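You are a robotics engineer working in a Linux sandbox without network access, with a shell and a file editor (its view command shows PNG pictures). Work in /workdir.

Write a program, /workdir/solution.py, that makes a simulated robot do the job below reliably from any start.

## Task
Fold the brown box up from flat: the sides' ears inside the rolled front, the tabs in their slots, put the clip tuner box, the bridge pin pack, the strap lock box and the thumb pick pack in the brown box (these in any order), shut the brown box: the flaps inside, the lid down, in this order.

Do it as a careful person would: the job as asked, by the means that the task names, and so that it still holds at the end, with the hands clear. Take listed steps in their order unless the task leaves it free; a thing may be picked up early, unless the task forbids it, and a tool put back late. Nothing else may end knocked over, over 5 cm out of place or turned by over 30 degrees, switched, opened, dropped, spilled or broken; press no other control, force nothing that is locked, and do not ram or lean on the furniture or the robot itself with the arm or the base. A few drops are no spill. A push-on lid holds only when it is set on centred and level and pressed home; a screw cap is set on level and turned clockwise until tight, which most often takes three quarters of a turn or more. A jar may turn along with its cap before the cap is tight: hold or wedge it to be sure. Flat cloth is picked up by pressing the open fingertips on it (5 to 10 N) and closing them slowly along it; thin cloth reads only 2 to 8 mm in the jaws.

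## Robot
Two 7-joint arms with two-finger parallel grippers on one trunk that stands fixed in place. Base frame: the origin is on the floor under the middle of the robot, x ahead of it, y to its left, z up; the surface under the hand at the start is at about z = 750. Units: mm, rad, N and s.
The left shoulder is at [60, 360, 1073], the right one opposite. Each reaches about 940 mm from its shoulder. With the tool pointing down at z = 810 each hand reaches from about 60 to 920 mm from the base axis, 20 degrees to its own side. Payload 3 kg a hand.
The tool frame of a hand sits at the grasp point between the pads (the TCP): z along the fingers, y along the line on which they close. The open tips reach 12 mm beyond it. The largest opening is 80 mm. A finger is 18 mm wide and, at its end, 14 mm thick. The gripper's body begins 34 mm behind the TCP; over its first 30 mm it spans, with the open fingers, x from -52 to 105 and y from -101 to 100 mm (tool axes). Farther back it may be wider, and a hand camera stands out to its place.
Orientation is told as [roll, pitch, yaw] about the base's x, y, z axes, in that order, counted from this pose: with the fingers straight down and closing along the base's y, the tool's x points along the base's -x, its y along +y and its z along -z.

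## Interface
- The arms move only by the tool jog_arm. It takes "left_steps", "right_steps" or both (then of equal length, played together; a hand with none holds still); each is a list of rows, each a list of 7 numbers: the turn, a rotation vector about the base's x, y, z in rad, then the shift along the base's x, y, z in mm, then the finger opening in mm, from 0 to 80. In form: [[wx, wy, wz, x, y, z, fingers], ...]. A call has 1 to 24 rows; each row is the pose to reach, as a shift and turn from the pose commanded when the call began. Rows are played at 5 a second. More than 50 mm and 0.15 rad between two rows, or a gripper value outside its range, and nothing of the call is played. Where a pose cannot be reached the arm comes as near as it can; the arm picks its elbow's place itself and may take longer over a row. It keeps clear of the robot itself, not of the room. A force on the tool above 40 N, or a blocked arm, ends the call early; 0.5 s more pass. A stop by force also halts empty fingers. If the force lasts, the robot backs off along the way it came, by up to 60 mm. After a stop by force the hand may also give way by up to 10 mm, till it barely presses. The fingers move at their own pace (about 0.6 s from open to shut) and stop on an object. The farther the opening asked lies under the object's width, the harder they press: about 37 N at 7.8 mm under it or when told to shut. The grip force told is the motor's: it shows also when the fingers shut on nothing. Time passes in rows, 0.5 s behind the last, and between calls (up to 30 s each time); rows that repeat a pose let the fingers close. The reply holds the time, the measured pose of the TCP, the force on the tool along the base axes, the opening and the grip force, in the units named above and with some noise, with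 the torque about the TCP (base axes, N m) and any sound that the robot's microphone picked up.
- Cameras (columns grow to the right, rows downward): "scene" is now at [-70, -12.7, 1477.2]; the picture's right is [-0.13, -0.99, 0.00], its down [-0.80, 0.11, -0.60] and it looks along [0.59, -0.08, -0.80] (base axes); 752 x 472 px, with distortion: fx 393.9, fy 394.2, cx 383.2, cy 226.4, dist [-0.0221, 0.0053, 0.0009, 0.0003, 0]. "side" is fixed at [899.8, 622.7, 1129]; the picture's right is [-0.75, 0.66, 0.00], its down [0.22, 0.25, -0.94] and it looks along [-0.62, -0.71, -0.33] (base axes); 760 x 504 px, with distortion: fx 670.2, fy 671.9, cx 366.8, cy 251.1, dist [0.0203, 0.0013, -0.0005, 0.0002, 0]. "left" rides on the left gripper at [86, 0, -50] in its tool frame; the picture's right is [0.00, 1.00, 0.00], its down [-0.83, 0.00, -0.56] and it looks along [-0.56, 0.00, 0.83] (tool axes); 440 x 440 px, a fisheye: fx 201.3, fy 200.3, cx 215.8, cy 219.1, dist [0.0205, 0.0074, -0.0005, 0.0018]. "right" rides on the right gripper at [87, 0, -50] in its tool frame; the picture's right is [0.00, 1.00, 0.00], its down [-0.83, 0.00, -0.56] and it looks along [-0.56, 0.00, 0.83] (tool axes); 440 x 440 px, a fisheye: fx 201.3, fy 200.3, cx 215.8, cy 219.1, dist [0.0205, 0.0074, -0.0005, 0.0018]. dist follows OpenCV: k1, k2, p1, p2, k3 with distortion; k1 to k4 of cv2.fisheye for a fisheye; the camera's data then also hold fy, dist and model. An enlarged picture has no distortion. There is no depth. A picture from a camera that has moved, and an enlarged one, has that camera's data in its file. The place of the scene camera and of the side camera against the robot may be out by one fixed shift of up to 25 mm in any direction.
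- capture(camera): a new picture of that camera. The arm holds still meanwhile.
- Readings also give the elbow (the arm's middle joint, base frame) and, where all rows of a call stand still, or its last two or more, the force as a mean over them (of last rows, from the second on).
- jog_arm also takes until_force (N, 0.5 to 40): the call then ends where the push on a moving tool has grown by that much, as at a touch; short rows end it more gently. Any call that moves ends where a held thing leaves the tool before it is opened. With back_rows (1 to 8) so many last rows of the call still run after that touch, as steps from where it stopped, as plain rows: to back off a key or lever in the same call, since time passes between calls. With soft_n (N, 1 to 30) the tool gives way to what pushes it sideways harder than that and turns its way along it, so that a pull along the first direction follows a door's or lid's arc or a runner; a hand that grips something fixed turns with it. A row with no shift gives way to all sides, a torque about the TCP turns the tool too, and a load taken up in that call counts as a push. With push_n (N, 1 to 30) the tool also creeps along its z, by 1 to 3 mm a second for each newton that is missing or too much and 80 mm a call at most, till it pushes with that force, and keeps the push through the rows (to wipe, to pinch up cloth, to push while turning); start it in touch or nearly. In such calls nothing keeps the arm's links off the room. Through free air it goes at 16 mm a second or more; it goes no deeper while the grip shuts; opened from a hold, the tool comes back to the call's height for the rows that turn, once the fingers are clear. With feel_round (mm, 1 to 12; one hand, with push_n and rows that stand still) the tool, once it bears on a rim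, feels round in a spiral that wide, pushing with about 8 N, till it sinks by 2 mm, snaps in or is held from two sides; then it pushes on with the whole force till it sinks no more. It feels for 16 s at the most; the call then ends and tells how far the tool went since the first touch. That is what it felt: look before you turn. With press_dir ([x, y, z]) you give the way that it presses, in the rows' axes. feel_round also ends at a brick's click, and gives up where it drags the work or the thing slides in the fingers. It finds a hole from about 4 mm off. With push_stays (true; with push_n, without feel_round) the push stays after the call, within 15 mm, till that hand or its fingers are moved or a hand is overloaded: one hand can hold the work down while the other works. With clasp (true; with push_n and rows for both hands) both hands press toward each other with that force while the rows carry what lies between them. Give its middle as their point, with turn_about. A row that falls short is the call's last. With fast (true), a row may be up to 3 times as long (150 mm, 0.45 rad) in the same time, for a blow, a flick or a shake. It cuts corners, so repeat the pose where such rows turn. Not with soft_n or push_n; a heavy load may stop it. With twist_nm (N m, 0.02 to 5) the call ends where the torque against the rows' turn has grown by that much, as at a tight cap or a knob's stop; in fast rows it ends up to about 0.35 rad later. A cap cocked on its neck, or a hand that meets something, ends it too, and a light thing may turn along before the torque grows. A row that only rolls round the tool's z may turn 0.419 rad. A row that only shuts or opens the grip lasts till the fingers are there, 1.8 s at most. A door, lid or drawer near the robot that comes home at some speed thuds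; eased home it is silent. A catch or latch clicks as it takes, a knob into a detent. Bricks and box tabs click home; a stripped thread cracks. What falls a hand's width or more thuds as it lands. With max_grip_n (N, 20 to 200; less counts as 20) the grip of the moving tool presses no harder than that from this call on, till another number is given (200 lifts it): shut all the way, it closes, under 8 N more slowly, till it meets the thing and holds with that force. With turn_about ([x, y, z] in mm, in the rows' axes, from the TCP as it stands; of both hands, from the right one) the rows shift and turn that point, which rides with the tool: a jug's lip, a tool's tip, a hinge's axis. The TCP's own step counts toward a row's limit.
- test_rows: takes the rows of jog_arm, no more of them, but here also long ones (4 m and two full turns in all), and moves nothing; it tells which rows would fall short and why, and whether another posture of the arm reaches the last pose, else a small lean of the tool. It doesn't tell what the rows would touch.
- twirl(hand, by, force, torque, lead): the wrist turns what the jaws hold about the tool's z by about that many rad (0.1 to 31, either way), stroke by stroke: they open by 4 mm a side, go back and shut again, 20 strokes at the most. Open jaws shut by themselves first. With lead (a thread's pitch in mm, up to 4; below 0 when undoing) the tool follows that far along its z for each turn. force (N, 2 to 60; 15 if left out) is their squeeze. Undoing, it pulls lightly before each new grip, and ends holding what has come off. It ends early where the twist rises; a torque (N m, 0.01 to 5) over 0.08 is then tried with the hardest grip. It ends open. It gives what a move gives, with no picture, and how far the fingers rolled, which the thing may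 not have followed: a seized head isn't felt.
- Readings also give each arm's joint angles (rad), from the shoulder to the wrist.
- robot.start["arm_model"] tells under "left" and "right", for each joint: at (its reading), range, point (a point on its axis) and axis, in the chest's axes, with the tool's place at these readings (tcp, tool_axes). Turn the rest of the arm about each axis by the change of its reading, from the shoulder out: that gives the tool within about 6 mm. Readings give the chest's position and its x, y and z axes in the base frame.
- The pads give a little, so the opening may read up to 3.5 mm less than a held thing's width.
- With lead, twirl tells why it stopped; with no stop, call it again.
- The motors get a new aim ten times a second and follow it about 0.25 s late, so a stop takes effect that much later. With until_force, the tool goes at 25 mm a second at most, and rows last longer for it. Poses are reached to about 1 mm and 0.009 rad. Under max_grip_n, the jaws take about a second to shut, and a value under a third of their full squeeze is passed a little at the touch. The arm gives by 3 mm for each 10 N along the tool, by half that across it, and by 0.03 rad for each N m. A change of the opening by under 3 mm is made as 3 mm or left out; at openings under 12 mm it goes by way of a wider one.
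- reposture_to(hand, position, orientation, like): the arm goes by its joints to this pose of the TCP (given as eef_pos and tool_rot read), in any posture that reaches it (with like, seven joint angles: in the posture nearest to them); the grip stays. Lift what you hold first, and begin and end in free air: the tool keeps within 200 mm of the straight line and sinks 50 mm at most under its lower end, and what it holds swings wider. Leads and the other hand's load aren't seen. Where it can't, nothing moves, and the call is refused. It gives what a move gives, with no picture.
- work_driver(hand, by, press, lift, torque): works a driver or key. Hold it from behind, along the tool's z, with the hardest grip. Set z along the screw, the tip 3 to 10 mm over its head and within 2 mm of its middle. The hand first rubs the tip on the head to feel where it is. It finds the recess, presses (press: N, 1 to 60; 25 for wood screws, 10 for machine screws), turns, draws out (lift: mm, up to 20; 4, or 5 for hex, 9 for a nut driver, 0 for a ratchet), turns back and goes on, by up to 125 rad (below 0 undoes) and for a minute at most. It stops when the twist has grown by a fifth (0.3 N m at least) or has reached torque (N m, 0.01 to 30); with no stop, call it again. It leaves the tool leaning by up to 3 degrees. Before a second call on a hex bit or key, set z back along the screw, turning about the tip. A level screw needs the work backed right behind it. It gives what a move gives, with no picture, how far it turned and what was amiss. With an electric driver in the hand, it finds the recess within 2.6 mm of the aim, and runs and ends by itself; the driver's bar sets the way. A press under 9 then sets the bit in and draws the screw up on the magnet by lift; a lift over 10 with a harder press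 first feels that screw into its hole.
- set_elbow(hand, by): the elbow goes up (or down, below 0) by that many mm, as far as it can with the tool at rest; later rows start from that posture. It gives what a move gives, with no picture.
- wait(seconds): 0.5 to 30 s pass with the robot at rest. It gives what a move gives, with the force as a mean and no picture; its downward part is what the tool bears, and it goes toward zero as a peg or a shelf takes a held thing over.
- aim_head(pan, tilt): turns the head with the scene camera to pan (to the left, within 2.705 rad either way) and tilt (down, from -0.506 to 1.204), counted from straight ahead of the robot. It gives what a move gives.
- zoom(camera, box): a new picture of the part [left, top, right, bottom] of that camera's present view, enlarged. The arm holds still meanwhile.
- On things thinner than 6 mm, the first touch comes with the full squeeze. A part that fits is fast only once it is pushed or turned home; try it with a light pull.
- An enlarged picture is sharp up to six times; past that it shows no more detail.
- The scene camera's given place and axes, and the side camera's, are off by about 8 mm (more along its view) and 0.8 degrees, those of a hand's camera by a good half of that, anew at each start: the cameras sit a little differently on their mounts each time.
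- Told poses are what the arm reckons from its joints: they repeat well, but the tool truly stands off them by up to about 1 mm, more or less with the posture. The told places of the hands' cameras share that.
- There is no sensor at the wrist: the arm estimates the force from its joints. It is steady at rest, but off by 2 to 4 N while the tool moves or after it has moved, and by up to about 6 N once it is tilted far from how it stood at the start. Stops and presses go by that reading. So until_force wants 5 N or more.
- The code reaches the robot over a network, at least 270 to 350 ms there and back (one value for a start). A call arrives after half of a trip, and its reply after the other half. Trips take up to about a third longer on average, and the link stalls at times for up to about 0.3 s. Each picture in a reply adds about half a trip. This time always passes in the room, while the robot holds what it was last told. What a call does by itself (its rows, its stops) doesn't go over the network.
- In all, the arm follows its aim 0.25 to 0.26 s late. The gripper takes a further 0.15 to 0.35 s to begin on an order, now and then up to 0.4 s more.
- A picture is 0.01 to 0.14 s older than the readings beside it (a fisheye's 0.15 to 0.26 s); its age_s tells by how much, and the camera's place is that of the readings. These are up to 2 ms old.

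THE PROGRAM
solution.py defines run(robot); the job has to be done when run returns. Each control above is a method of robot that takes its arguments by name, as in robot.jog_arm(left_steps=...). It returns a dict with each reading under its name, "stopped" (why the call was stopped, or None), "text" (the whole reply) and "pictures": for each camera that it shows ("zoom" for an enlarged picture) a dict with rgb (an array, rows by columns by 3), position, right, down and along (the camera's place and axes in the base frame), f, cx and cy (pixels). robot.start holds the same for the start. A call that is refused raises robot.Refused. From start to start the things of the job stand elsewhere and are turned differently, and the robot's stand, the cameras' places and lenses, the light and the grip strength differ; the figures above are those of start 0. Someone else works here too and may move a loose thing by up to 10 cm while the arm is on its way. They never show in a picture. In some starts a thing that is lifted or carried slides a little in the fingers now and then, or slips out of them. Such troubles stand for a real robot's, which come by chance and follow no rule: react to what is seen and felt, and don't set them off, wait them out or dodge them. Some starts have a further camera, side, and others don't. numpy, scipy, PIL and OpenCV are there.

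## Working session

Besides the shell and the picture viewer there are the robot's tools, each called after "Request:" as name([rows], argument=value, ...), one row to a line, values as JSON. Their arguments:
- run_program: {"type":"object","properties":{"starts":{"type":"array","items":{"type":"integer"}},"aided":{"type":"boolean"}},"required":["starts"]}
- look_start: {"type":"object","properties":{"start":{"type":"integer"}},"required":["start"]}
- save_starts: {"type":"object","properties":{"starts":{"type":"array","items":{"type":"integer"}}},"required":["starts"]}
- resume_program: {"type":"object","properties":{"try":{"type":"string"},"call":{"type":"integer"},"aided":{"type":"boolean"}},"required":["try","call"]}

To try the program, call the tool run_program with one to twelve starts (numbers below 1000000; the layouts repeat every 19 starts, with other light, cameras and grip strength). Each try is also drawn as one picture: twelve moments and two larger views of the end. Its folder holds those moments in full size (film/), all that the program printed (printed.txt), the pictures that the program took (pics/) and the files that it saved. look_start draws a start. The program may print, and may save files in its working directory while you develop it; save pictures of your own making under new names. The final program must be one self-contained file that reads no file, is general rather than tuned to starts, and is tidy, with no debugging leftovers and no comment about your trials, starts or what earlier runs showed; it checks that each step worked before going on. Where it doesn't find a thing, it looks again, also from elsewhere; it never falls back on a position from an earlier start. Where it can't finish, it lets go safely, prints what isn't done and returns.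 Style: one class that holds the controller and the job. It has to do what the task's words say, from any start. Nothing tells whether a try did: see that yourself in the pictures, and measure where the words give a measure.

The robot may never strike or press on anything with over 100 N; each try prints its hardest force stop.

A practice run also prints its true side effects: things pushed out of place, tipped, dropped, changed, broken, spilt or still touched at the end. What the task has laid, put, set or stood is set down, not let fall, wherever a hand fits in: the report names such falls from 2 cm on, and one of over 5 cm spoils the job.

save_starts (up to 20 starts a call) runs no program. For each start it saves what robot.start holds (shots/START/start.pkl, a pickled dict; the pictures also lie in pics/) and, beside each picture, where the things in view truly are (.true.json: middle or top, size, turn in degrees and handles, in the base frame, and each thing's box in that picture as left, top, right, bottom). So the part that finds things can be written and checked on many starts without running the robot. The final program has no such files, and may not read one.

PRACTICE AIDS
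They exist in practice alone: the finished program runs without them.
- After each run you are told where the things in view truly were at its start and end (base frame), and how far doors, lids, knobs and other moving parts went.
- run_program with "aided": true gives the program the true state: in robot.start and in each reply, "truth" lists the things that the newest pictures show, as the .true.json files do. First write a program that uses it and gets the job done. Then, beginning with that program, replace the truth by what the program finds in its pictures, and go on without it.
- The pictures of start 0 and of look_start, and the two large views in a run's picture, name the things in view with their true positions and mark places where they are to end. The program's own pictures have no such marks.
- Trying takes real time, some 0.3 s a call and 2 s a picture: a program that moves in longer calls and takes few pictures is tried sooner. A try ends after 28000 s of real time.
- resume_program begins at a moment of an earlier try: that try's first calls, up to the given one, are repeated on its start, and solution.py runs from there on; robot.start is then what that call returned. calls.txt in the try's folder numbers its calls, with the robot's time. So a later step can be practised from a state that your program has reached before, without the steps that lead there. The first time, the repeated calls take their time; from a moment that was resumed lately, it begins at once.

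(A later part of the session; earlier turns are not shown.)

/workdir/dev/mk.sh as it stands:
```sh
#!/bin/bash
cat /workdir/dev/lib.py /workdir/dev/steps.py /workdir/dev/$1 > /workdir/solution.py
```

View /tmp/v.png

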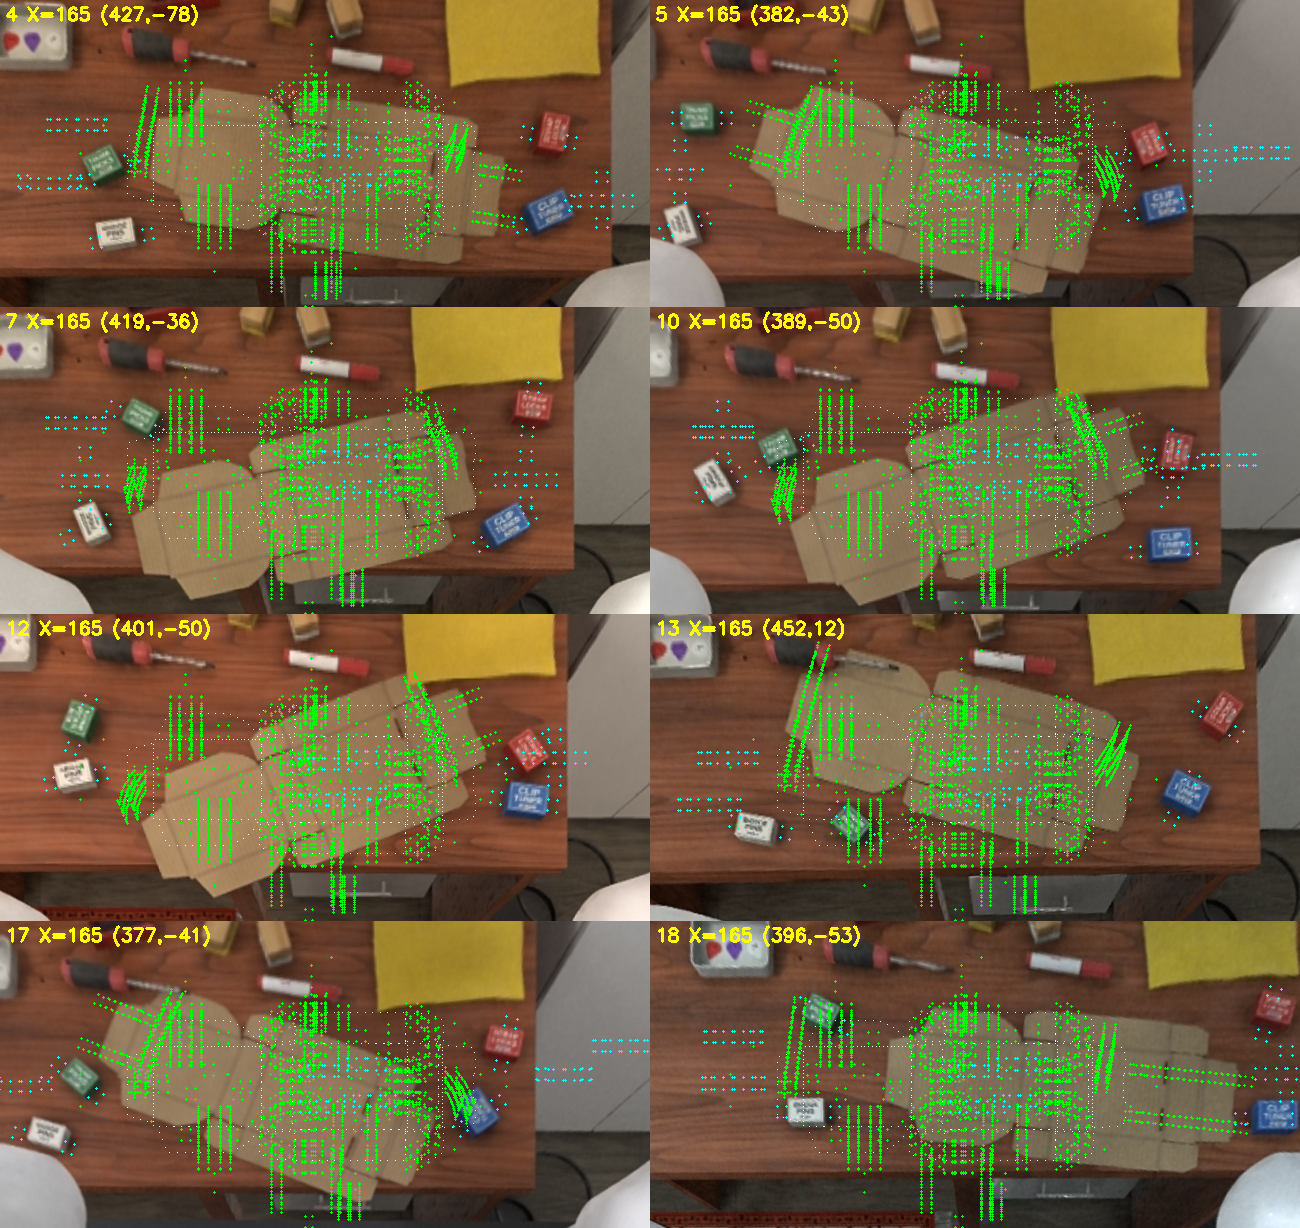

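```bash
cd /workdir/fin; ls -la; cat mk.sh; wc -l *.py; ls /workdir | head -100
```

```text
total 232
drwxr-xr-x  3 agent agent  4096 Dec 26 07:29 .
drwxr-xr-x 10 agent agent  4096 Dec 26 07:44 ..
-rw-r--r--  1 agent agent 70386 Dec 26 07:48 P.py
-rw-r--r--  1 agent agent  8512 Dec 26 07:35 dev.py
-rw-r--r--  1 agent agent  4567 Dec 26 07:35 geo.py
-rw-r--r--  1 agent agent 40721 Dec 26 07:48 job.py
-rw-r--r--  1 agent agent  2361 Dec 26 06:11 kb.py
-rw-r--r--  1 agent agent  2233 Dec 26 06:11 kc.py
-rw-r--r--  1 agent agent  1746 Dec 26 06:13 kd.py
-rw-r--r--  1 agent agent  1364 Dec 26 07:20 ke.py
-rw-r--r--  1 agent agent   568 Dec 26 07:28 kf.py
-rw-r--r--  1 agent agent  2093 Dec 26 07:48 kmap.py
-rw-r--r--  1 agent agent  8556 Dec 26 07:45 ksim.py
-rwxr-xr-x  1 agent agent   359 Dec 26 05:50 mk.sh
drwxr-xr-x  2 agent agent  4096 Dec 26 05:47 old
-rw-r--r--  1 agent agent  9504 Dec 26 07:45 pose.py
-rw-r--r--  1 agent agent 15594 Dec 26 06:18 see.py
-rw-r--r--  1 agent agent  1847 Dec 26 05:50 show.py
-rw-r--r--  1 agent agent  1880 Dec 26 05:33 t3.py
-rw-r--r--  1 agent agent   815 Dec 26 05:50 t5.py
-rw-r--r--  1 agent agent  1562 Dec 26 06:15 t6.py
-rw-r--r--  1 agent agent  1483 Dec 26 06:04 x1.py
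#!/bin/bash
# mk.sh            -> final program;  mk.sh dev ["python lines"] -> with the logging subclass
cd /workdir/fin; cat geo.py see.py pose.py job.py > P.py
if [ "$1" = dev ]; then (cat P.py dev.py; echo "$2") > ../solution.py; else cp P.py ../solution.py; fi
python3 -c "import ast;ast.parse(open('/workdir/solution.py').read())"; wc -l ../solution.py
  1375 P.py
   160 dev.py
   104 geo.py
   735 job.py
    42 kb.py
    28 kc.py
    26 kd.py
    21 ke.py
     9 kf.py
    29 kmap.py
   116 ksim.py
   228 pose.py
   308 see.py
    30 show.py
    23 t3.py
     9 t5.py
    31 t6.py
    21 x1.py
  3295 total
dev
fin
fin_063
pics
runs
shots
solution.py
start0
```

```bash
cd /workdir/fin; cat geo.py see.py
```

```text
"""Folds a mailer box up from flat, packs four small goods into it and shuts it.

Box frame: origin under the middle of the box's floor, +y toward the lid, +x away from
the robot ("far"), z up from the bench.  Lengths are in mm, angles in degrees.
A pose is (position of the TCP, tool axes, finger opening).
"""
from contextlib import suppress
from functools import partial

import cv2
import numpy as np
from scipy.spatial.transform import Rotation

LEFT, RIGHT = HANDS = ('left', 'right')
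FAR, BACK, NEAR, FRONT = 0, 90, 180, -90        # bearings in the box frame
DOWN = np.diag([-1., 1., -1.])                  # tool axes with the fingers straight down
UP = np.array([0., 0., 1.])

# The blank: hinge lines, panel depths and half the thickness of the board.
SIDE_X, WING_X, EAR_Y = 68.6, 64.5, 88.2
FRONT_Y, TOP_Y, INNER_Y, BACK_Y, LID_Y, FLAP_Y = -91.7, -141.6, -148.5, 91.7, 141.6, 314.5
SIDE_D, WING_D, HALF = 49.4, 40.5, 1.4

BENCH_Z = 750
SHOULDER = {LEFT: (60, 360), RIGHT: (60, -360)}
# Joint angles with both elbows swung to the left, so that the wrists can lean every way.
POSTURE = {LEFT: [-1.82, 1.05, 1.79, 2.63, -1.12, 1.22, -.77], RIGHT: [-1, -.8, 1.36, 2.58, .96, 1.04, -1.9]}
ELBOW_OUT = [1.9, -.9, -1.5, 2.45, -1, 1.07, -.6]  # the right arm, swung out of the lid's way
HOOKING_X = 92                                  # box to bench's edge while the near side overhangs

# Where a hand's shut fingertips can stand against the far outline of the flat blank.
CONTACTS = {LEFT: ((71.3, 336), (120.7, 280), (120.7, 235), (120.7, 192), (131.8, 120)),
            RIGHT: ((80.8, -162), (131.8, -115), (133.3, -70))}

# name: (length, width, height), colour against white, size along y in the box, place in the box
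GOODS = {
    'clip tuner box': ((62, 45, 18), (-.24, -.31), 45, (-22.5, -31.5)),
    'bridge pin pack': ((55, 36, 16), (0, .02), 55, (35.5, -26.5)),
    'thumb pick pack': ((50, 40, 17), (-.22, .12), 50, (-33, 36.5)),
    'strap lock box': ((56, 42, 18), (.48, .02), 42, (25, 42)),
}

# Colours as log ratios (red/green, green/blue), and how far each camera may sit off its told place.
WOOD, GLARE_FROM_WOOD, CARD_FROM_WOOD, WHITE_FROM_CARD = (.46, .31), (-.15, -.17), (-.28, -.02), (-.15, -.26)
CAMERA_ERROR = {'scene': np.array([16, 16, 18, .8, .8, .8]),
                LEFT: np.array([4, 4, 7, .5, .5, .5]), RIGHT: np.array([4, 4, 7, .5, .5, .5])}


def mirrored(half):
    return half + [(-x, y) for x, y in half[::-1]]


# name: (parent, point on the hinge, hinge axis, outline when flat)
PANELS = {
    'floor': (None, (0, 0), (1, 0), mirrored([(SIDE_X, FRONT_Y), (SIDE_X, BACK_Y)])),
    'front': ('floor', (0, FRONT_Y), (-1, 0), mirrored([(69, TOP_Y), (69, FRONT_Y)])),
    'top': ('front', (0, TOP_Y), (-1, 0), mirrored([(67, INNER_Y), (67, TOP_Y)])),
    'inner': ('top', (0, INNER_Y), (-1, 0), mirrored(
        [(20, -197), (22, -200.5), (53, -200.5), (55, -197), (63, -197), (66, INNER_Y)])),
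    'back': ('floor', (0, BACK_Y), (1, 0), mirrored([(68, BACK_Y), (68, LID_Y)])),
    'lid': ('back', (0, LID_Y), (1, 0), mirrored([(WING_X, LID_Y), (WING_X, FLAP_Y)])),
    'flap': ('lid', (0, FLAP_Y), (1, 0), mirrored([(59, FLAP_Y), (47.5, 356)])),
}
for name, g in (('far', 1), ('near', -1)):
    PANELS[name + ' side'] = ('floor', (g * SIDE_X, 0), (0, -g), [
        (g * x, y) for x, y in ((SIDE_X, -88), (118, -88), (118, 88), (SIDE_X, 88))])
    PANELS[name + ' wing'] = ('lid', (g * WING_X, 0), (0, -g), [
        (g * x, y) for x, y in ((WING_X, 147.6), (73, 149.6), (82, 155.6), (89.6, 164.2), (98, 178),
                                (105.4, 193.6), (105.4, 291.2), (WING_X, 307.8))])
    for end, f, tip in ((' front ear', -1, 149), (' back ear', 1, 145.5)):
        PANELS[name + end] = (name + ' side', (0, f * EAR_Y), (f, 0), [
            (g * x, f * y) for x, y in ((71.5, EAR_Y), (116.5, EAR_Y), (116.5, tip - 20),
                                        (106.5, tip), (71.5, tip))])

ROLLED = dict.fromkeys(('front', 'top', 'inner', 'near side', 'far side', 'near front ear', 'far front ear'), 90)
SHUT = {'back': 90, 'lid': 91, 'flap': 89}


def vec(*values):
    return np.array(values, float)


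def cos_sin(angle):
    return np.cos(np.radians(angle)), np.sin(np.radians(angle))


def rot(rotvec):
    return cv2.Rodrigues(np.asarray(rotvec, float))[0]


def rotvec(matrix):
    return Rotation.from_matrix(matrix).as_rotvec()


def rx(angle):
    return rot((np.radians(angle), 0, 0))


def ry(angle):
    return rot((0, np.radians(angle), 0))


def rz(angle):
    return rot((0, 0, np.radians(angle)))


# ---------------------------------------------------------------- the model of the box

def border(outline, step):
    """Points along an outline, each with the direction of its edge and the panel's normal."""
    corners = np.array([(x, y, HALF) for x, y in outline])
    rows = []
    for a, b in zip(corners, np.roll(corners, -1, 0)):
        length = np.linalg.norm(b - a)
        count = max(1, round(length / step))
        rows += [(a + (b - a) * (i + .5) / count, (b - a) / length, UP) for i in range(count)]
    return np.array(rows)


def polygon(outline):
    """An outline with extra corners, so that it bends with a fisheye's picture."""
    corners = np.array([(x, y, HALF) for x, y in outline])
    return np.concatenate([np.linspace(a, b, 1 + int(np.linalg.norm(b - a) / 25), endpoint=False)
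                           for a, b in zip(corners, np.roll(corners, -1, 0))])


BORDERS = {name: border(panel[3], 6) for name, panel in PANELS.items()}
POLYGONS = {name: polygon(panel[3]) for name, panel in PANELS.items()}


def panel_frames(box):
    """For each panel the turn and shift that take it from flat to its place in the base frame.

    A box is a dict of x, y, yaw and the angles of the panels that are folded.
    """
    frames = {None: (rz(box['yaw']), vec(box['x'], box['y'], BENCH_Z))}
    for name, (parent, point, axis, _) in PANELS.items():
        turn = rot(np.radians(box.get(name, 0)) * vec(*axis, 0))
        axes, shift = frames[parent]
        point = vec(*point, HALF)
        frames[name] = axes @ turn, shift + axes @ (point - turn @ point)
    return frames


def box_borders(box):
    """Places, edge directions and normals of the border points of all panels."""
    frames = panel_frames(box)
    rows = np.concatenate([points @ frames[name][0].T + (frames[name][1], (0, 0, 0), (0, 0, 0))
                           for name, points in BORDERS.items()])
    return np.moveaxis(rows, 1, 0)


def box_polygons(box):
    frames = panel_frames(box)
    return [points @ frames[name][0].T + frames[name][1] for name, points in POLYGONS.items()]


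def to_base(frame, points):
    return np.asarray(points, float) @ rz(frame['yaw']).T + (frame['x'], frame['y'], BENCH_Z)


def to_frame(frame, points):
    return (np.asarray(points, float) - (frame['x'], frame['y'], BENCH_Z)) @ rz(frame['yaw'])


def rectangle(x0, x1, y0, y1, z=0):
    return vec((x0, y0, z), (x1, y0, z), (x1, y1, z), (x0, y1, z))


def good_corners(name, place, z=0):
    length, width, _ = GOODS[name][0]
    return to_base(place, rectangle(-length / 2, length / 2, -width / 2, width / 2, z))


# ---------------------------------------------------------------- pictures

def project(view, points):
    """Pixels at which a picture shows points of the base frame."""
    x, y, z = np.moveaxis((points - view['position']) @ view['axes'], -1, 0)
    if view.get('model') == 'fisheye':
        r = np.hypot(x, y) + 1e-9
        t = np.arctan2(r, z)
        k = t * np.polyval([*view['dist'][::-1], 1], t * t) / r
        u, v = x * k, y * k
    else:
        u, v = x / np.maximum(z, 1), y / np.maximum(z, 1)
        if view.get('model') == 'radial':
            k1, k2, p1, p2, k3 = view['dist']
            r2 = np.minimum(u * u + v * v, 4)
            k = 1 + r2 * (k1 + r2 * (k2 + r2 * k3))
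            u, v = (u * k + 2 * p1 * u * v + p2 * (r2 + 2 * u * u),
                    v * k + p1 * (r2 + 2 * v * v) + 2 * p2 * u * v)
    return np.stack([view['cx'] + view['f'] * u, view['cy'] + view.get('fy', view['f']) * v], -1)


def sample(image, pixels):
    values = cv2.remap(image, pixels.reshape(len(pixels), -1, 2).astype(np.float32), None, cv2.INTER_LINEAR)
    return values.reshape(pixels.shape[:-1] + image.shape[2:])


def paint(shape, polygons):
    mask = np.zeros(shape[:2], np.uint8)
    for corners in polygons:
        cv2.fillPoly(mask, [np.clip(corners * 16, -1e5, 1e5).round().astype(np.int32)], 1, shift=4)
    return mask.astype(np.float32)


def chroma(rgb):
    """Log ratios red/green and green/blue, which shade leaves nearly unchanged."""
    logs = np.log(rgb + 3)
    return logs[..., :2] - logs[..., 1:]


def likeness(colours, colour, limit=.25):
    return np.clip(1.2 * (1 - np.linalg.norm(colours - colour, axis=-1) / limit), 0, 1).astype(np.float32)


def commonest(colours, guess, radius):
    """The middle of the cluster of colours next to the guess."""
    for limit in (radius, radius * .7, radius * .5):
        near = colours[np.linalg.norm(colours - guess, axis=1) < limit]
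        if len(near) > 100:
            guess = np.median(near, 0)
    return vec(*guess)


def make_view(camera, picture, card=None):
    """A picture with its camera, and maps of where it shows board, bench or something else."""
    view = {key: picture[key] for key in ('f', 'fy', 'cx', 'cy', 'model', 'dist') if key in picture}
    rgb = cv2.GaussianBlur(picture['rgb'].astype(np.float32), (0, 0), .7)
    rows, columns = np.indices(rgb.shape[:2])
    seen = np.ones(rgb.shape[:2], bool)
    if camera in HANDS:
        seen = ((np.hypot(columns - view['cx'], rows - view['cy']) < .475 * len(rgb))
                & (rows < view['cy'] + .65 * view['f']))
    colours, lit = chroma(rgb), seen & (rgb.max(2) > 30)
    some = colours[::2, ::2][lit[::2, ::2]]
    if card is None:
        card = commonest(some, commonest(some, WOOD, .2) + CARD_FROM_WOOD, .09)
    wood = card - CARD_FROM_WOOD
    tones = np.vstack([np.linspace(card, wood, 6), np.linspace(wood + (.05, 0), wood + GLARE_FROM_WOOD, 5)])
    gaps = np.array([np.hypot(*np.moveaxis(colours - tone, -1, 0)) for tone in tones])
    other = np.clip(gaps.min(0) / .12 - .75, 0, 1)
    view.update(camera=camera, position=vec(*picture['position']), rgb=rgb, colour=card,
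                axes=np.array([picture['right'], picture['down'], picture['along']], float).T,
                card=likeness(colours, card) * lit, wood=((1 - other) * (gaps.argmin(0) > 2) * lit).astype(np.float32),
                other=(other * seen).astype(np.float32), seen=seen.astype(np.float32))
    return view


def corrected(view, error):
    """The view with its camera shifted and turned in its own axes."""
    return {**view, 'position': view['position'] + view['axes'] @ error[:3],
            'axes': view['axes'] @ rot(np.radians(error[3:]))}


def board_map(view):
    """Positive where a view shows board, negative where it surely does not."""
    return np.where(view['card'] > .5, view['card'], -view['wood'] - view['other'] / 4)


def grid(frame, xs, ys, z=0):
    """Points of a level plane in the base frame; rows go along the frame's y, columns along its x."""
    x, y = np.meshgrid(xs, ys)
    return to_base(frame, np.stack([x, y, np.full(x.shape, z)], -1))


def box_mask(view, box):
    return paint(view['seen'].shape, [project(view, points) for points in box_polygons(box)])


def search_box(views, box, reach, turn, step=5):
    """The place, within reach and turn of the given one, at which the box covers most board."""
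    ticks = np.arange(-reach - 380, reach + 381, step)
    ground = grid(box, ticks, ticks)
    best = -np.inf, box
    maps = [sample(board_map(view), project(view, ground)) for view in views]
    for yaw in np.arange(-turn, turn + 1, 3):
        score = 0
        for view, board in zip(views, maps):
            shadows = [points + (points - view['position']) * ((points[:, 2:] - BENCH_Z) / (view['position'][2] - points[:, 2:]))
                       for points in box_polygons({**box, 'yaw': box['yaw'] + yaw})]
            size = 2 * (380 // step) + 1
            shape = paint((size, size), [to_frame(box, points)[:, :2] / step + size // 2 for points in shadows])
            score = score + cv2.matchTemplate(board, 2 * shape - cv2.dilate(shape, np.ones((7, 7))), cv2.TM_CCORR)
        _, top, _, (column, row) = cv2.minMaxLoc(score)
        if top > best[0]:
            x, y, _ = to_base(box, (column * step - reach, row * step - reach, 0))
            best = top, {**box, 'x': x, 'y': y, 'yaw': box['yaw'] + yaw}
    return best[1]


def likeliest(views, box, changes):
    """The box with that change by which it covers most board and least bench; earlier ones go first."""
    maps = [board_map(view) for view in views]
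    scores = [sum(np.sum(box_mask(view, {**box, **change}) * board) for view, board in zip(views, maps)) - 3 * i
              for i, change in enumerate(changes)]
    return {**box, **changes[np.argmax(scores)]}


def match_edges(view, box, reach):
    """Pairs the box's outline with edges between board and bench within reach mm of it."""
    place, along, normal = box_borders(box)
    mask, pixels = box_mask(view, box), project(view, place)
    tangent = project(view, place + along) - pixels
    across = tangent[:, ::-1] * (1, -1) / (np.linalg.norm(tangent, axis=1, keepdims=True) + 1e-9)
    ahead, behind = sample(mask, pixels + 2.5 * across), sample(mask, pixels - 2.5 * across)
    across *= np.where(ahead < behind, 1, -1)[:, None]
    face = HALF * np.sign(np.sum((project(view, place + normal) - pixels) * across, 1, keepdims=True))
    pixels = project(view, place + face * normal)
    span = np.clip(reach * view['f'] / np.linalg.norm(place - view['position'], axis=1), 1.5, 25)[:, None]
    steps = np.arange(-np.ceil(span.max()) - 3, np.ceil(span.max()) + 3.1, .5)
    lines = pixels[:, None] + steps[:, None] * across[:, None]
    drop = cv2.filter2D(sample(view['card'], lines), -1, vec(.5, 1, 1, 1, .5, 0, -.5, -1, -1, -1, -.5)[None] / 4)
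    best = np.argmax(drop * (1 - .3 * np.abs(steps) / span) * (np.abs(steps) <= span), 1)
    low, peak, high = (drop[np.arange(len(best)), np.clip(best + k, 0, len(steps) - 1)] for k in (-1, 0, 1))
    offset = steps[best] + np.clip(.25 * (high - low) / np.maximum(2 * peak - low - high, 1e-3), -.5, .5)
    edges = pixels + offset[:, None] * across
    outline = (np.minimum(ahead, behind) < .05) & (np.maximum(ahead, behind) > .9)
    plain = np.minimum(*[sample(view['card'] + view['wood'], pixels + k * across) for k in (3, -3)]) > .6
    found = np.flatnonzero(outline & (peak > .3) & (sample(view['wood'], edges + 3 * across) > .6))
    return found, face[found], edges[found], across[found], np.sum(outline & plain)


def fit_box(views, box, names, cameras=(), reaches=(14, 9, 6, 4, 3, 3)):
    """Fits the named values of the box, and corrections of the named cameras, to the views.

    Gives the box, the corrections and the share of the visible outline that agrees.
    """
    def unpack(values):
        errors = dict(zip(cameras, values[len(names):].reshape(-1, 6)))
        return ({**box, **dict(zip(names, values))}, errors,
                [corrected(view, errors.get(view['camera'], np.zeros(6))) for view in views])

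    def misses(values):
        guess, _, seen = unpack(values)
        place, _, normal = box_borders(guess)
        return np.concatenate([np.sum((project(view, place[i] + face * normal[i]) - edges) * across, 1)
                               for view, (i, face, edges, across, _) in zip(seen, matches)])

    start = values = np.concatenate([[box.get(name, 0) for name in names], np.zeros(6 * len(cameras))])
    prior = np.concatenate([np.full(len(names), 15), *[CAMERA_ERROR[name] for name in cameras]]) ** -2.
    for reach in reaches:
        guess, _, seen = unpack(values)
        matches = [match_edges(view, guess, reach) for view in seen]
        miss, step = misses(values), np.zeros(len(values))
        slopes = np.array([misses(values + unit / 10) - miss for unit in np.eye(len(values))]).T * 10
        for scale in (reach / 2, reach / 3, reach / 4, reach / 4):
            weighted = slopes.T / (2 + 2 * ((miss + slopes @ step) / scale) ** 2) ** 2
            step = -np.linalg.solve(weighted @ slopes + np.diag(prior), weighted @ miss + prior * (values - start))
        values = values + step
    agreeing = np.sum(np.abs(miss + slopes @ step) < 1.5)
    return *unpack(values)[:2], agreeing / max(60, sum(match[4] for match in matches))


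def find_edge(views, box):
    """The bench's front edge: a frame on it, beside the box, with x pointing into the bench."""
    def scan(frame, yaws, xs):
        found = []
        for yaw in yaws:
            turned = {**frame, 'yaw': frame['yaw'] + yaw}
            points, rise = grid(turned, xs, np.arange(-280, 600, 8)), 0
            for view in views:
                pixels = project(view, points)
                wood, known = sample(view['wood'], pixels), sample(view['seen'] - view['card'], pixels) > .5
                gap = round(3 / (xs[1] - xs[0])) + 1
                rise = rise + np.sum((wood[:, gap:] - wood[:, :-gap]) * known[:, gap:] * known[:, :-gap], 0)
            rise = np.convolve(rise, (1, 1, 1), 'same')
            x, y, _ = to_base(turned, ((xs[rise.argmax()] + xs[rise.argmax() + gap]) / 2, 0, 0))
            found.append((rise.max(), {**turned, 'x': x, 'y': y}))
        return max(found, key=lambda pair: pair[0])

    _, edge = scan(box, np.arange(-45, 46), np.arange(-400, 40, 4))
    return scan(edge, np.arange(-1.5, 1.6, .25), np.arange(-14, 15))


def off_colour(tints, name, palest, deepest):
    """How far colours against white are from the shades of one of the goods."""
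    colour = vec(*GOODS[name][1])
    return np.linalg.norm(tints - np.clip(tints @ colour / (colour @ colour), palest, deepest)[..., None] * colour, axis=-1)


def find_good(view, name, around, reach, step=2.5, turns=range(0, 180, 6)):
    """The best match for one of the goods lying within reach of a point: its score and its place."""
    height = GOODS[name][0][2]
    frame, half = {'x': around[0], 'y': around[1], 'yaw': 0}, round(62 / step)
    ticks = np.arange(-half - round(reach / step), half + round(reach / step) + 1) * step
    pixels = project(view, grid(frame, ticks, ticks, height))
    other, seen, rgb = (sample(view[key], pixels) for key in ('other', 'seen', 'rgb'))
    white = view['colour'] + WHITE_FROM_CARD
    other = other * np.clip(2 - off_colour(chroma(rgb) - white, name, 0, 4) / .25, 0, 1).astype(np.float32)
    other = cv2.morphologyEx(other, cv2.MORPH_CLOSE, np.ones((round(6 / step) | 1,) * 2))
    mean = cv2.blur(rgb, (round(30 / step) | 1,) * 2)[half:-half, half:-half]
    off = {key: off_colour(chroma(mean) - white, key, .55, 1.2) for key in GOODS}
    doubt = 3 * np.maximum(off[name] - .12, 0) + 5 * (off[name] - np.min([*off.values()], 0)) + (mean.max(2) < 45)
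    sight = view['position'] - to_base(frame, (0, 0, 0))
    foot = np.clip(sight[:2] * height / sight[2], -18, 18)
    best = -np.inf, None
    for yaw in turns:
        top = (good_corners(name, {'x': 0, 'y': 0, 'yaw': yaw})[:, :2]).astype(np.float32)
        hull = cv2.convexHull(np.vstack([top, top + foot.astype(np.float32)]))[:, 0]
        shape = cv2.resize(paint((8 * half + 4,) * 2, [hull * 4 / step + 4 * half + 1.5]), None, fx=.25, fy=.25,
                           interpolation=cv2.INTER_AREA)
        ring = cv2.dilate(shape, np.ones((2 * round(7 / step) + 1,) * 2)) - shape
        rim = shape - cv2.erode(shape, np.ones((2 * round(7 / step) + 1,) * 2))
        kernel = (rim / rim.sum() + shape / shape.sum()) / 2 - ring / ring.sum()
        _, score, _, (column, row) = cv2.minMaxLoc(cv2.matchTemplate(other + (1 - seen) / 2, kernel, cv2.TM_CCORR) - doubt)
        if score > best[0]:
            best = score, {'x': around[0] + ticks[half + column], 'y': around[1] + ticks[half + row], 'yaw': yaw}
    if step > 1:
        return find_good(view, name, (best[1]['x'], best[1]['y']), 14, 1, best[1]['yaw'] + np.arange(-12, 13, 1.5))
    return best
```

```bash
cd /workdir/fin; cat pose.py
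```

```text
# ---------------------------------------------------------------- poses of a hand

def tool(yaw=0, lean=0, toward=0):
    """Tool axes: fingers down and turned by yaw, the hand's body then leaned toward a bearing."""
    return rz(toward) @ ry(lean) @ rz(yaw - toward) @ DOWN


def facing(out, lean):
    """Tool axes with the camera and the lean toward a bearing, and the fingers spread across it."""
    return tool(out + 180, lean, out)


def yaw_and_lean(hand, axes):
    """Tool axes as a yaw within the wrist's range and a lean as a rotation vector."""
    axis = np.cross(-UP, axes[:, 2])
    lean = axis * np.arctan2(np.linalg.norm(axis), -axes[2, 2]) / (np.linalg.norm(axis) + 1e-12)
    upright, lowest = rot(-lean) @ axes @ DOWN, -115 if hand == RIGHT else -255
    return (np.degrees(np.arctan2(upright[1, 0], upright[0, 0])) - lowest) % 360 + lowest, lean


def at(point, axes, spot, opening):
    """The pose that puts a spot of the tool at a point."""
    return vec(*point) - axes @ spot, axes, opening


def tips(x, y, out, lean, opening, z):
    """The pose with the fingertips over a point and their lowest edge at height z."""
    return at((x, y, z + 7 * cos_sin(lean)[1]), facing(out, lean), (0, 0, 12), opening)


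def pressing(pin):
    """Poses that pin board to the bench with about 20 N; pin gives the pose for a height."""
    return [pin(2 * HALF + z) for z in (12, 4, 1, -3.6, -7.2, -7.2)]


def against(hinge, out, angle, depth, lean, opening, overlap=14, bite=3.5, floor=1.5, flip=False):
    """The pose with the fingers' sides on the outer face of a panel that rises at an angle.

    The tips reach past the panel's edge by overlap, press in by bite and stay above floor.
    With flip, the camera is on the panel's side of the hand.
    """
    outward, (c, s), (cl, sl) = vec(*cos_sin(out), 0), cos_sin(angle), cos_sin(lean)
    along, normal = c * outward + s * UP, s * outward - c * UP
    finger, across = sl * outward + cl * UP, cl * outward - sl * UP
    if angle < 90 - lean:
        point = hinge + depth * along + HALF * normal - overlap * finger - bite * outward / cl
    else:
        point = hinge + (depth - overlap) * along + (HALF - bite + max(0, -15 * across @ normal)) * normal
    point = point + finger * max(0, floor - (point + 16 * across)[2]) / cl
    return at(point, tool(out if flip else out + 180, lean, out), (8.8 if flip else -8.8, 0, 12), opening)


def shifted(pose, x=0, y=0, z=0):
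    return pose[0] + (x, y, z), *pose[1:]


def opened(pose, opening):
    return *pose[:2], opening


def hinged(pose, y, angle, z=HALF):
    """The pose turned about a hinge that runs along x."""
    return (0, y, z) + rx(angle) @ (pose[0] - (0, y, z)), rx(angle) @ pose[1], pose[2]


def in_base(frame, pose):
    return to_base(frame, pose[0]), rz(frame['yaw']) @ pose[1], pose[2]


def in_frame(frame, pose):
    return to_frame(frame, pose[0]), rz(-frame['yaw']) @ pose[1], pose[2]


def arc(first, last, step=13):
    return np.linspace(first, last, int(np.ceil(abs(last - first) / step)) + 1)


FRONT_GRIP = vec(0, -88.3, 32), tool(), 0
SIDE_GRIP = vec(69.5, -60, 40), facing(FRONT, 30), 0


def roomy(hand, frame, pose):
    """The pose, moved away from the robot if the arm would be cramped there."""
    x, y, _ = to_frame(frame, (*SHOULDER[hand], 0)) - pose[0]
    return shifted(pose, max(0, x + np.sqrt(max(0, 340 ** 2 - y ** 2))))


def home(hand, frame):
    """The pose from which a hand looks at the box from its own end."""
    if hand == RIGHT:
        return roomy(hand, frame, tips(40, -190, FRONT, 0, 80, 180))
    return roomy(hand, frame, tips(40, 390 - 2 * max(0, reach_to(hand, frame, 40, 390) - 730), BACK, 0, 80, 180))


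def waypoint(hand, frame, pose):
    """An upright pose between a hand's home and a pose, clear of the other hand's way."""
    (x, y, z), axes, opening = pose
    if hand == RIGHT:
        x, y = .6 * vec(x, y) + .4 * home(hand, frame)[0][:2]
    else:
        x, y = x + 25 * np.sign(x), min(y + 170, home(hand, frame)[0][1])
    return roomy(hand, frame, (vec(x, y, max(z, 120) + 20), tool(yaw_and_lean(hand, axes)[0]), opening))


def on_flap(pose, flap, lid):
    """A pose on the flat flap, carried along as the flap folds and the lid rises."""
    return hinged(hinged(hinged(pose, FLAP_Y, flap), LID_Y, .35 * lid), BACK_Y, .65 * lid)


def flap_grip(opening=0, back=0):
    return vec(0, FLAP_Y + 27 + back, HALF), rx(-90) @ tool(), opening


def on_lid(angle, distance, out=0):
    """A point of the lid, at a distance from its hinge, when it has swung up by an angle."""
    wall, along = vec(0, *cos_sin(min(90, .68 * angle))), vec(0, *cos_sin(angle))
    return (0, BACK_Y, HALF) + (LID_Y - BACK_Y) * wall + distance * along + out * vec(0, along[2], -along[1])


def on_top(angle, lean, distance=71):
    """The pose with one fingertip on the back of the lid, the other one behind it."""
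    out = HALF + max(0, 15.3 * cos_sin(180 - angle - lean)[1])
    return at(on_lid(angle, distance, out), tool(0, lean, BACK), (0, -40, 12), 80)


# ---------------------------------------------------------------- room on the bench

def frame_at(frame, x, y, yaw=0):
    x, y, _ = to_base(frame, (x, y, 0))
    return {'x': x, 'y': y, 'yaw': frame['yaw'] + yaw}


def place_in(frame, other):
    """Where one frame lies in another: x, y and yaw."""
    return *to_frame(frame, (other['x'], other['y'], 0))[:2], other['yaw'] - frame['yaw']


def reach_to(hand, frame, x=0, y=0):
    return np.linalg.norm(to_base(frame, (x, y, 0))[:2] - SHOULDER[hand])


def swept(frames):
    """Points of the flat blank at each of its places."""
    outline = np.concatenate([points[::2, 0] for points in BORDERS.values()])
    return np.concatenate([to_base(frame, outline) for frame in frames])


def with_room(frame):
    """Places of the blank that together cover the room which the fingers need round it."""
    return [frame_at(frame, x, y) for x in (-25, 0, 25) for y in (-15, 15)]


def meets(points, frame, length, width):
    """Whether one of the points lies in a rectangle round a frame."""
    return np.any(np.all(np.abs(to_frame(frame, points)[:, :2]) < (length / 2, width / 2), 1))


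def beside_blank(hand, contact, gap, z):
    """The pose with the fingertips a gap off their contact on the outline of the flat blank."""
    return tips(contact[0] + gap * np.sign(contact[0]), contact[1], FRONT if hand == RIGHT else BACK, 0, 0, z)


def behind_blank(shift, gap, z):
    """The pose with two fingertips on the end of the flat blank from which it is shifted lengthwise."""
    return tips(0, -209.3 - gap, FRONT, 0, 60, z) if shift > 0 else tips(0, 364.8 + gap, BACK, 0, 60, z)


def fingertips(frame, pose):
    place, axes, opening = pose
    ys = opening / 2 + vec(0, 8, 16)
    return to_base(frame, place + vec(*[(x, y, 12) for x in (-9, 9) for y in (*ys, *-ys)]) @ axes.T)


def slide_plan(box, edge):
    """The blank's places as it is pushed sideways to the edge, and the pairs of contacts that can do it.

    Friction acts as if at y = 55 with a radius of gyration of 150.
    """
    def side(force):
        return 1 if force > -1400 else -1

    x, y, yaw = place_in(edge, frame_at(box, 0, 55))
    push, twist = (x - HOOKING_X) / cos_sin(yaw / 2)[0], np.radians(yaw) * 150 ** 2
    dx, dy = push * vec(*cos_sin(yaw / 2))
    frames = [frame_at(frame_at(edge, x - k * dx, y - k * dy, (1 - k) * yaw), 0, -55) for k in np.linspace(0, 1, 6)]
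    return frames, [{LEFT: (left[0] * side((55 - right[1]) * push - twist), left[1]),
                     RIGHT: (right[0] * side((left[1] - 55) * push + twist), right[1])}
                    for left in CONTACTS[LEFT] for right in CONTACTS[RIGHT] if left[1] - right[1] > 270]


def work_place(box, edge):
    """The place near the blank's own at which both hands reach all of its panels."""
    def strain(frame):
        return sum(max(0, excess) ** 2 for excess in (
            reach_to(LEFT, frame, 108, 38) - 750, reach_to(LEFT, frame, 40, 390) - 720, reach_to(RIGHT, frame, 0, 240) - 740,
            325 - reach_to(LEFT, frame, -77, 225), 297 - reach_to(RIGHT, frame, -115, -125), -110 - frame['y']))

    y = place_in(edge, slide_plan(box, edge)[0][-1])[1]
    x = np.clip(465 + to_frame(edge, (0, 0, 0))[0], 105, 160)
    return frame_at(edge, x, y + min(range(-200, 201, 10), key=lambda k: strain(frame_at(edge, x, y + k)) + 2 * abs(k)))


def needed_lean(hand, place):
    """How far a hand has to lean away from its shoulder to reach a place on the bench."""
    return 4 * round(np.interp(reach_to(hand, place), (235, 320, 755, 840), (28, 0, 0, -20)) / 4)


def outward_yaw(hand, place):
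    return np.degrees(np.arctan2(place['y'] - SHOULDER[hand][1], place['x'] - SHOULDER[hand][0]))


def grips_on(name, good, yaw, lean):
    """The two frames on one of the goods, the one nearer to a yaw first, in which the fingers close along y."""
    length, width, _ = GOODS[name][0]
    quarters = sorted(range(-6, 7), key=lambda k: abs(good['yaw'] + 90 * k - yaw))[:2]
    return [{**good, 'yaw': good['yaw'] + 90 * k, 'lean': lean, 'across': (width, length)[k % 2],
             'along': (length, width)[k % 2]} for k in quarters]


def over_good(grip, z, opening):
    """In a grip frame, the pose that holds one of the goods at height z."""
    return vec(0, 0, 19 + z), tool(0, grip['lean'], FAR), opening


def good_outline(name, good):
    return to_base(good, border(good_corners(name, {'x': 0, 'y': 0, 'yaw': 0})[:, :2], 6)[:, 0])
```

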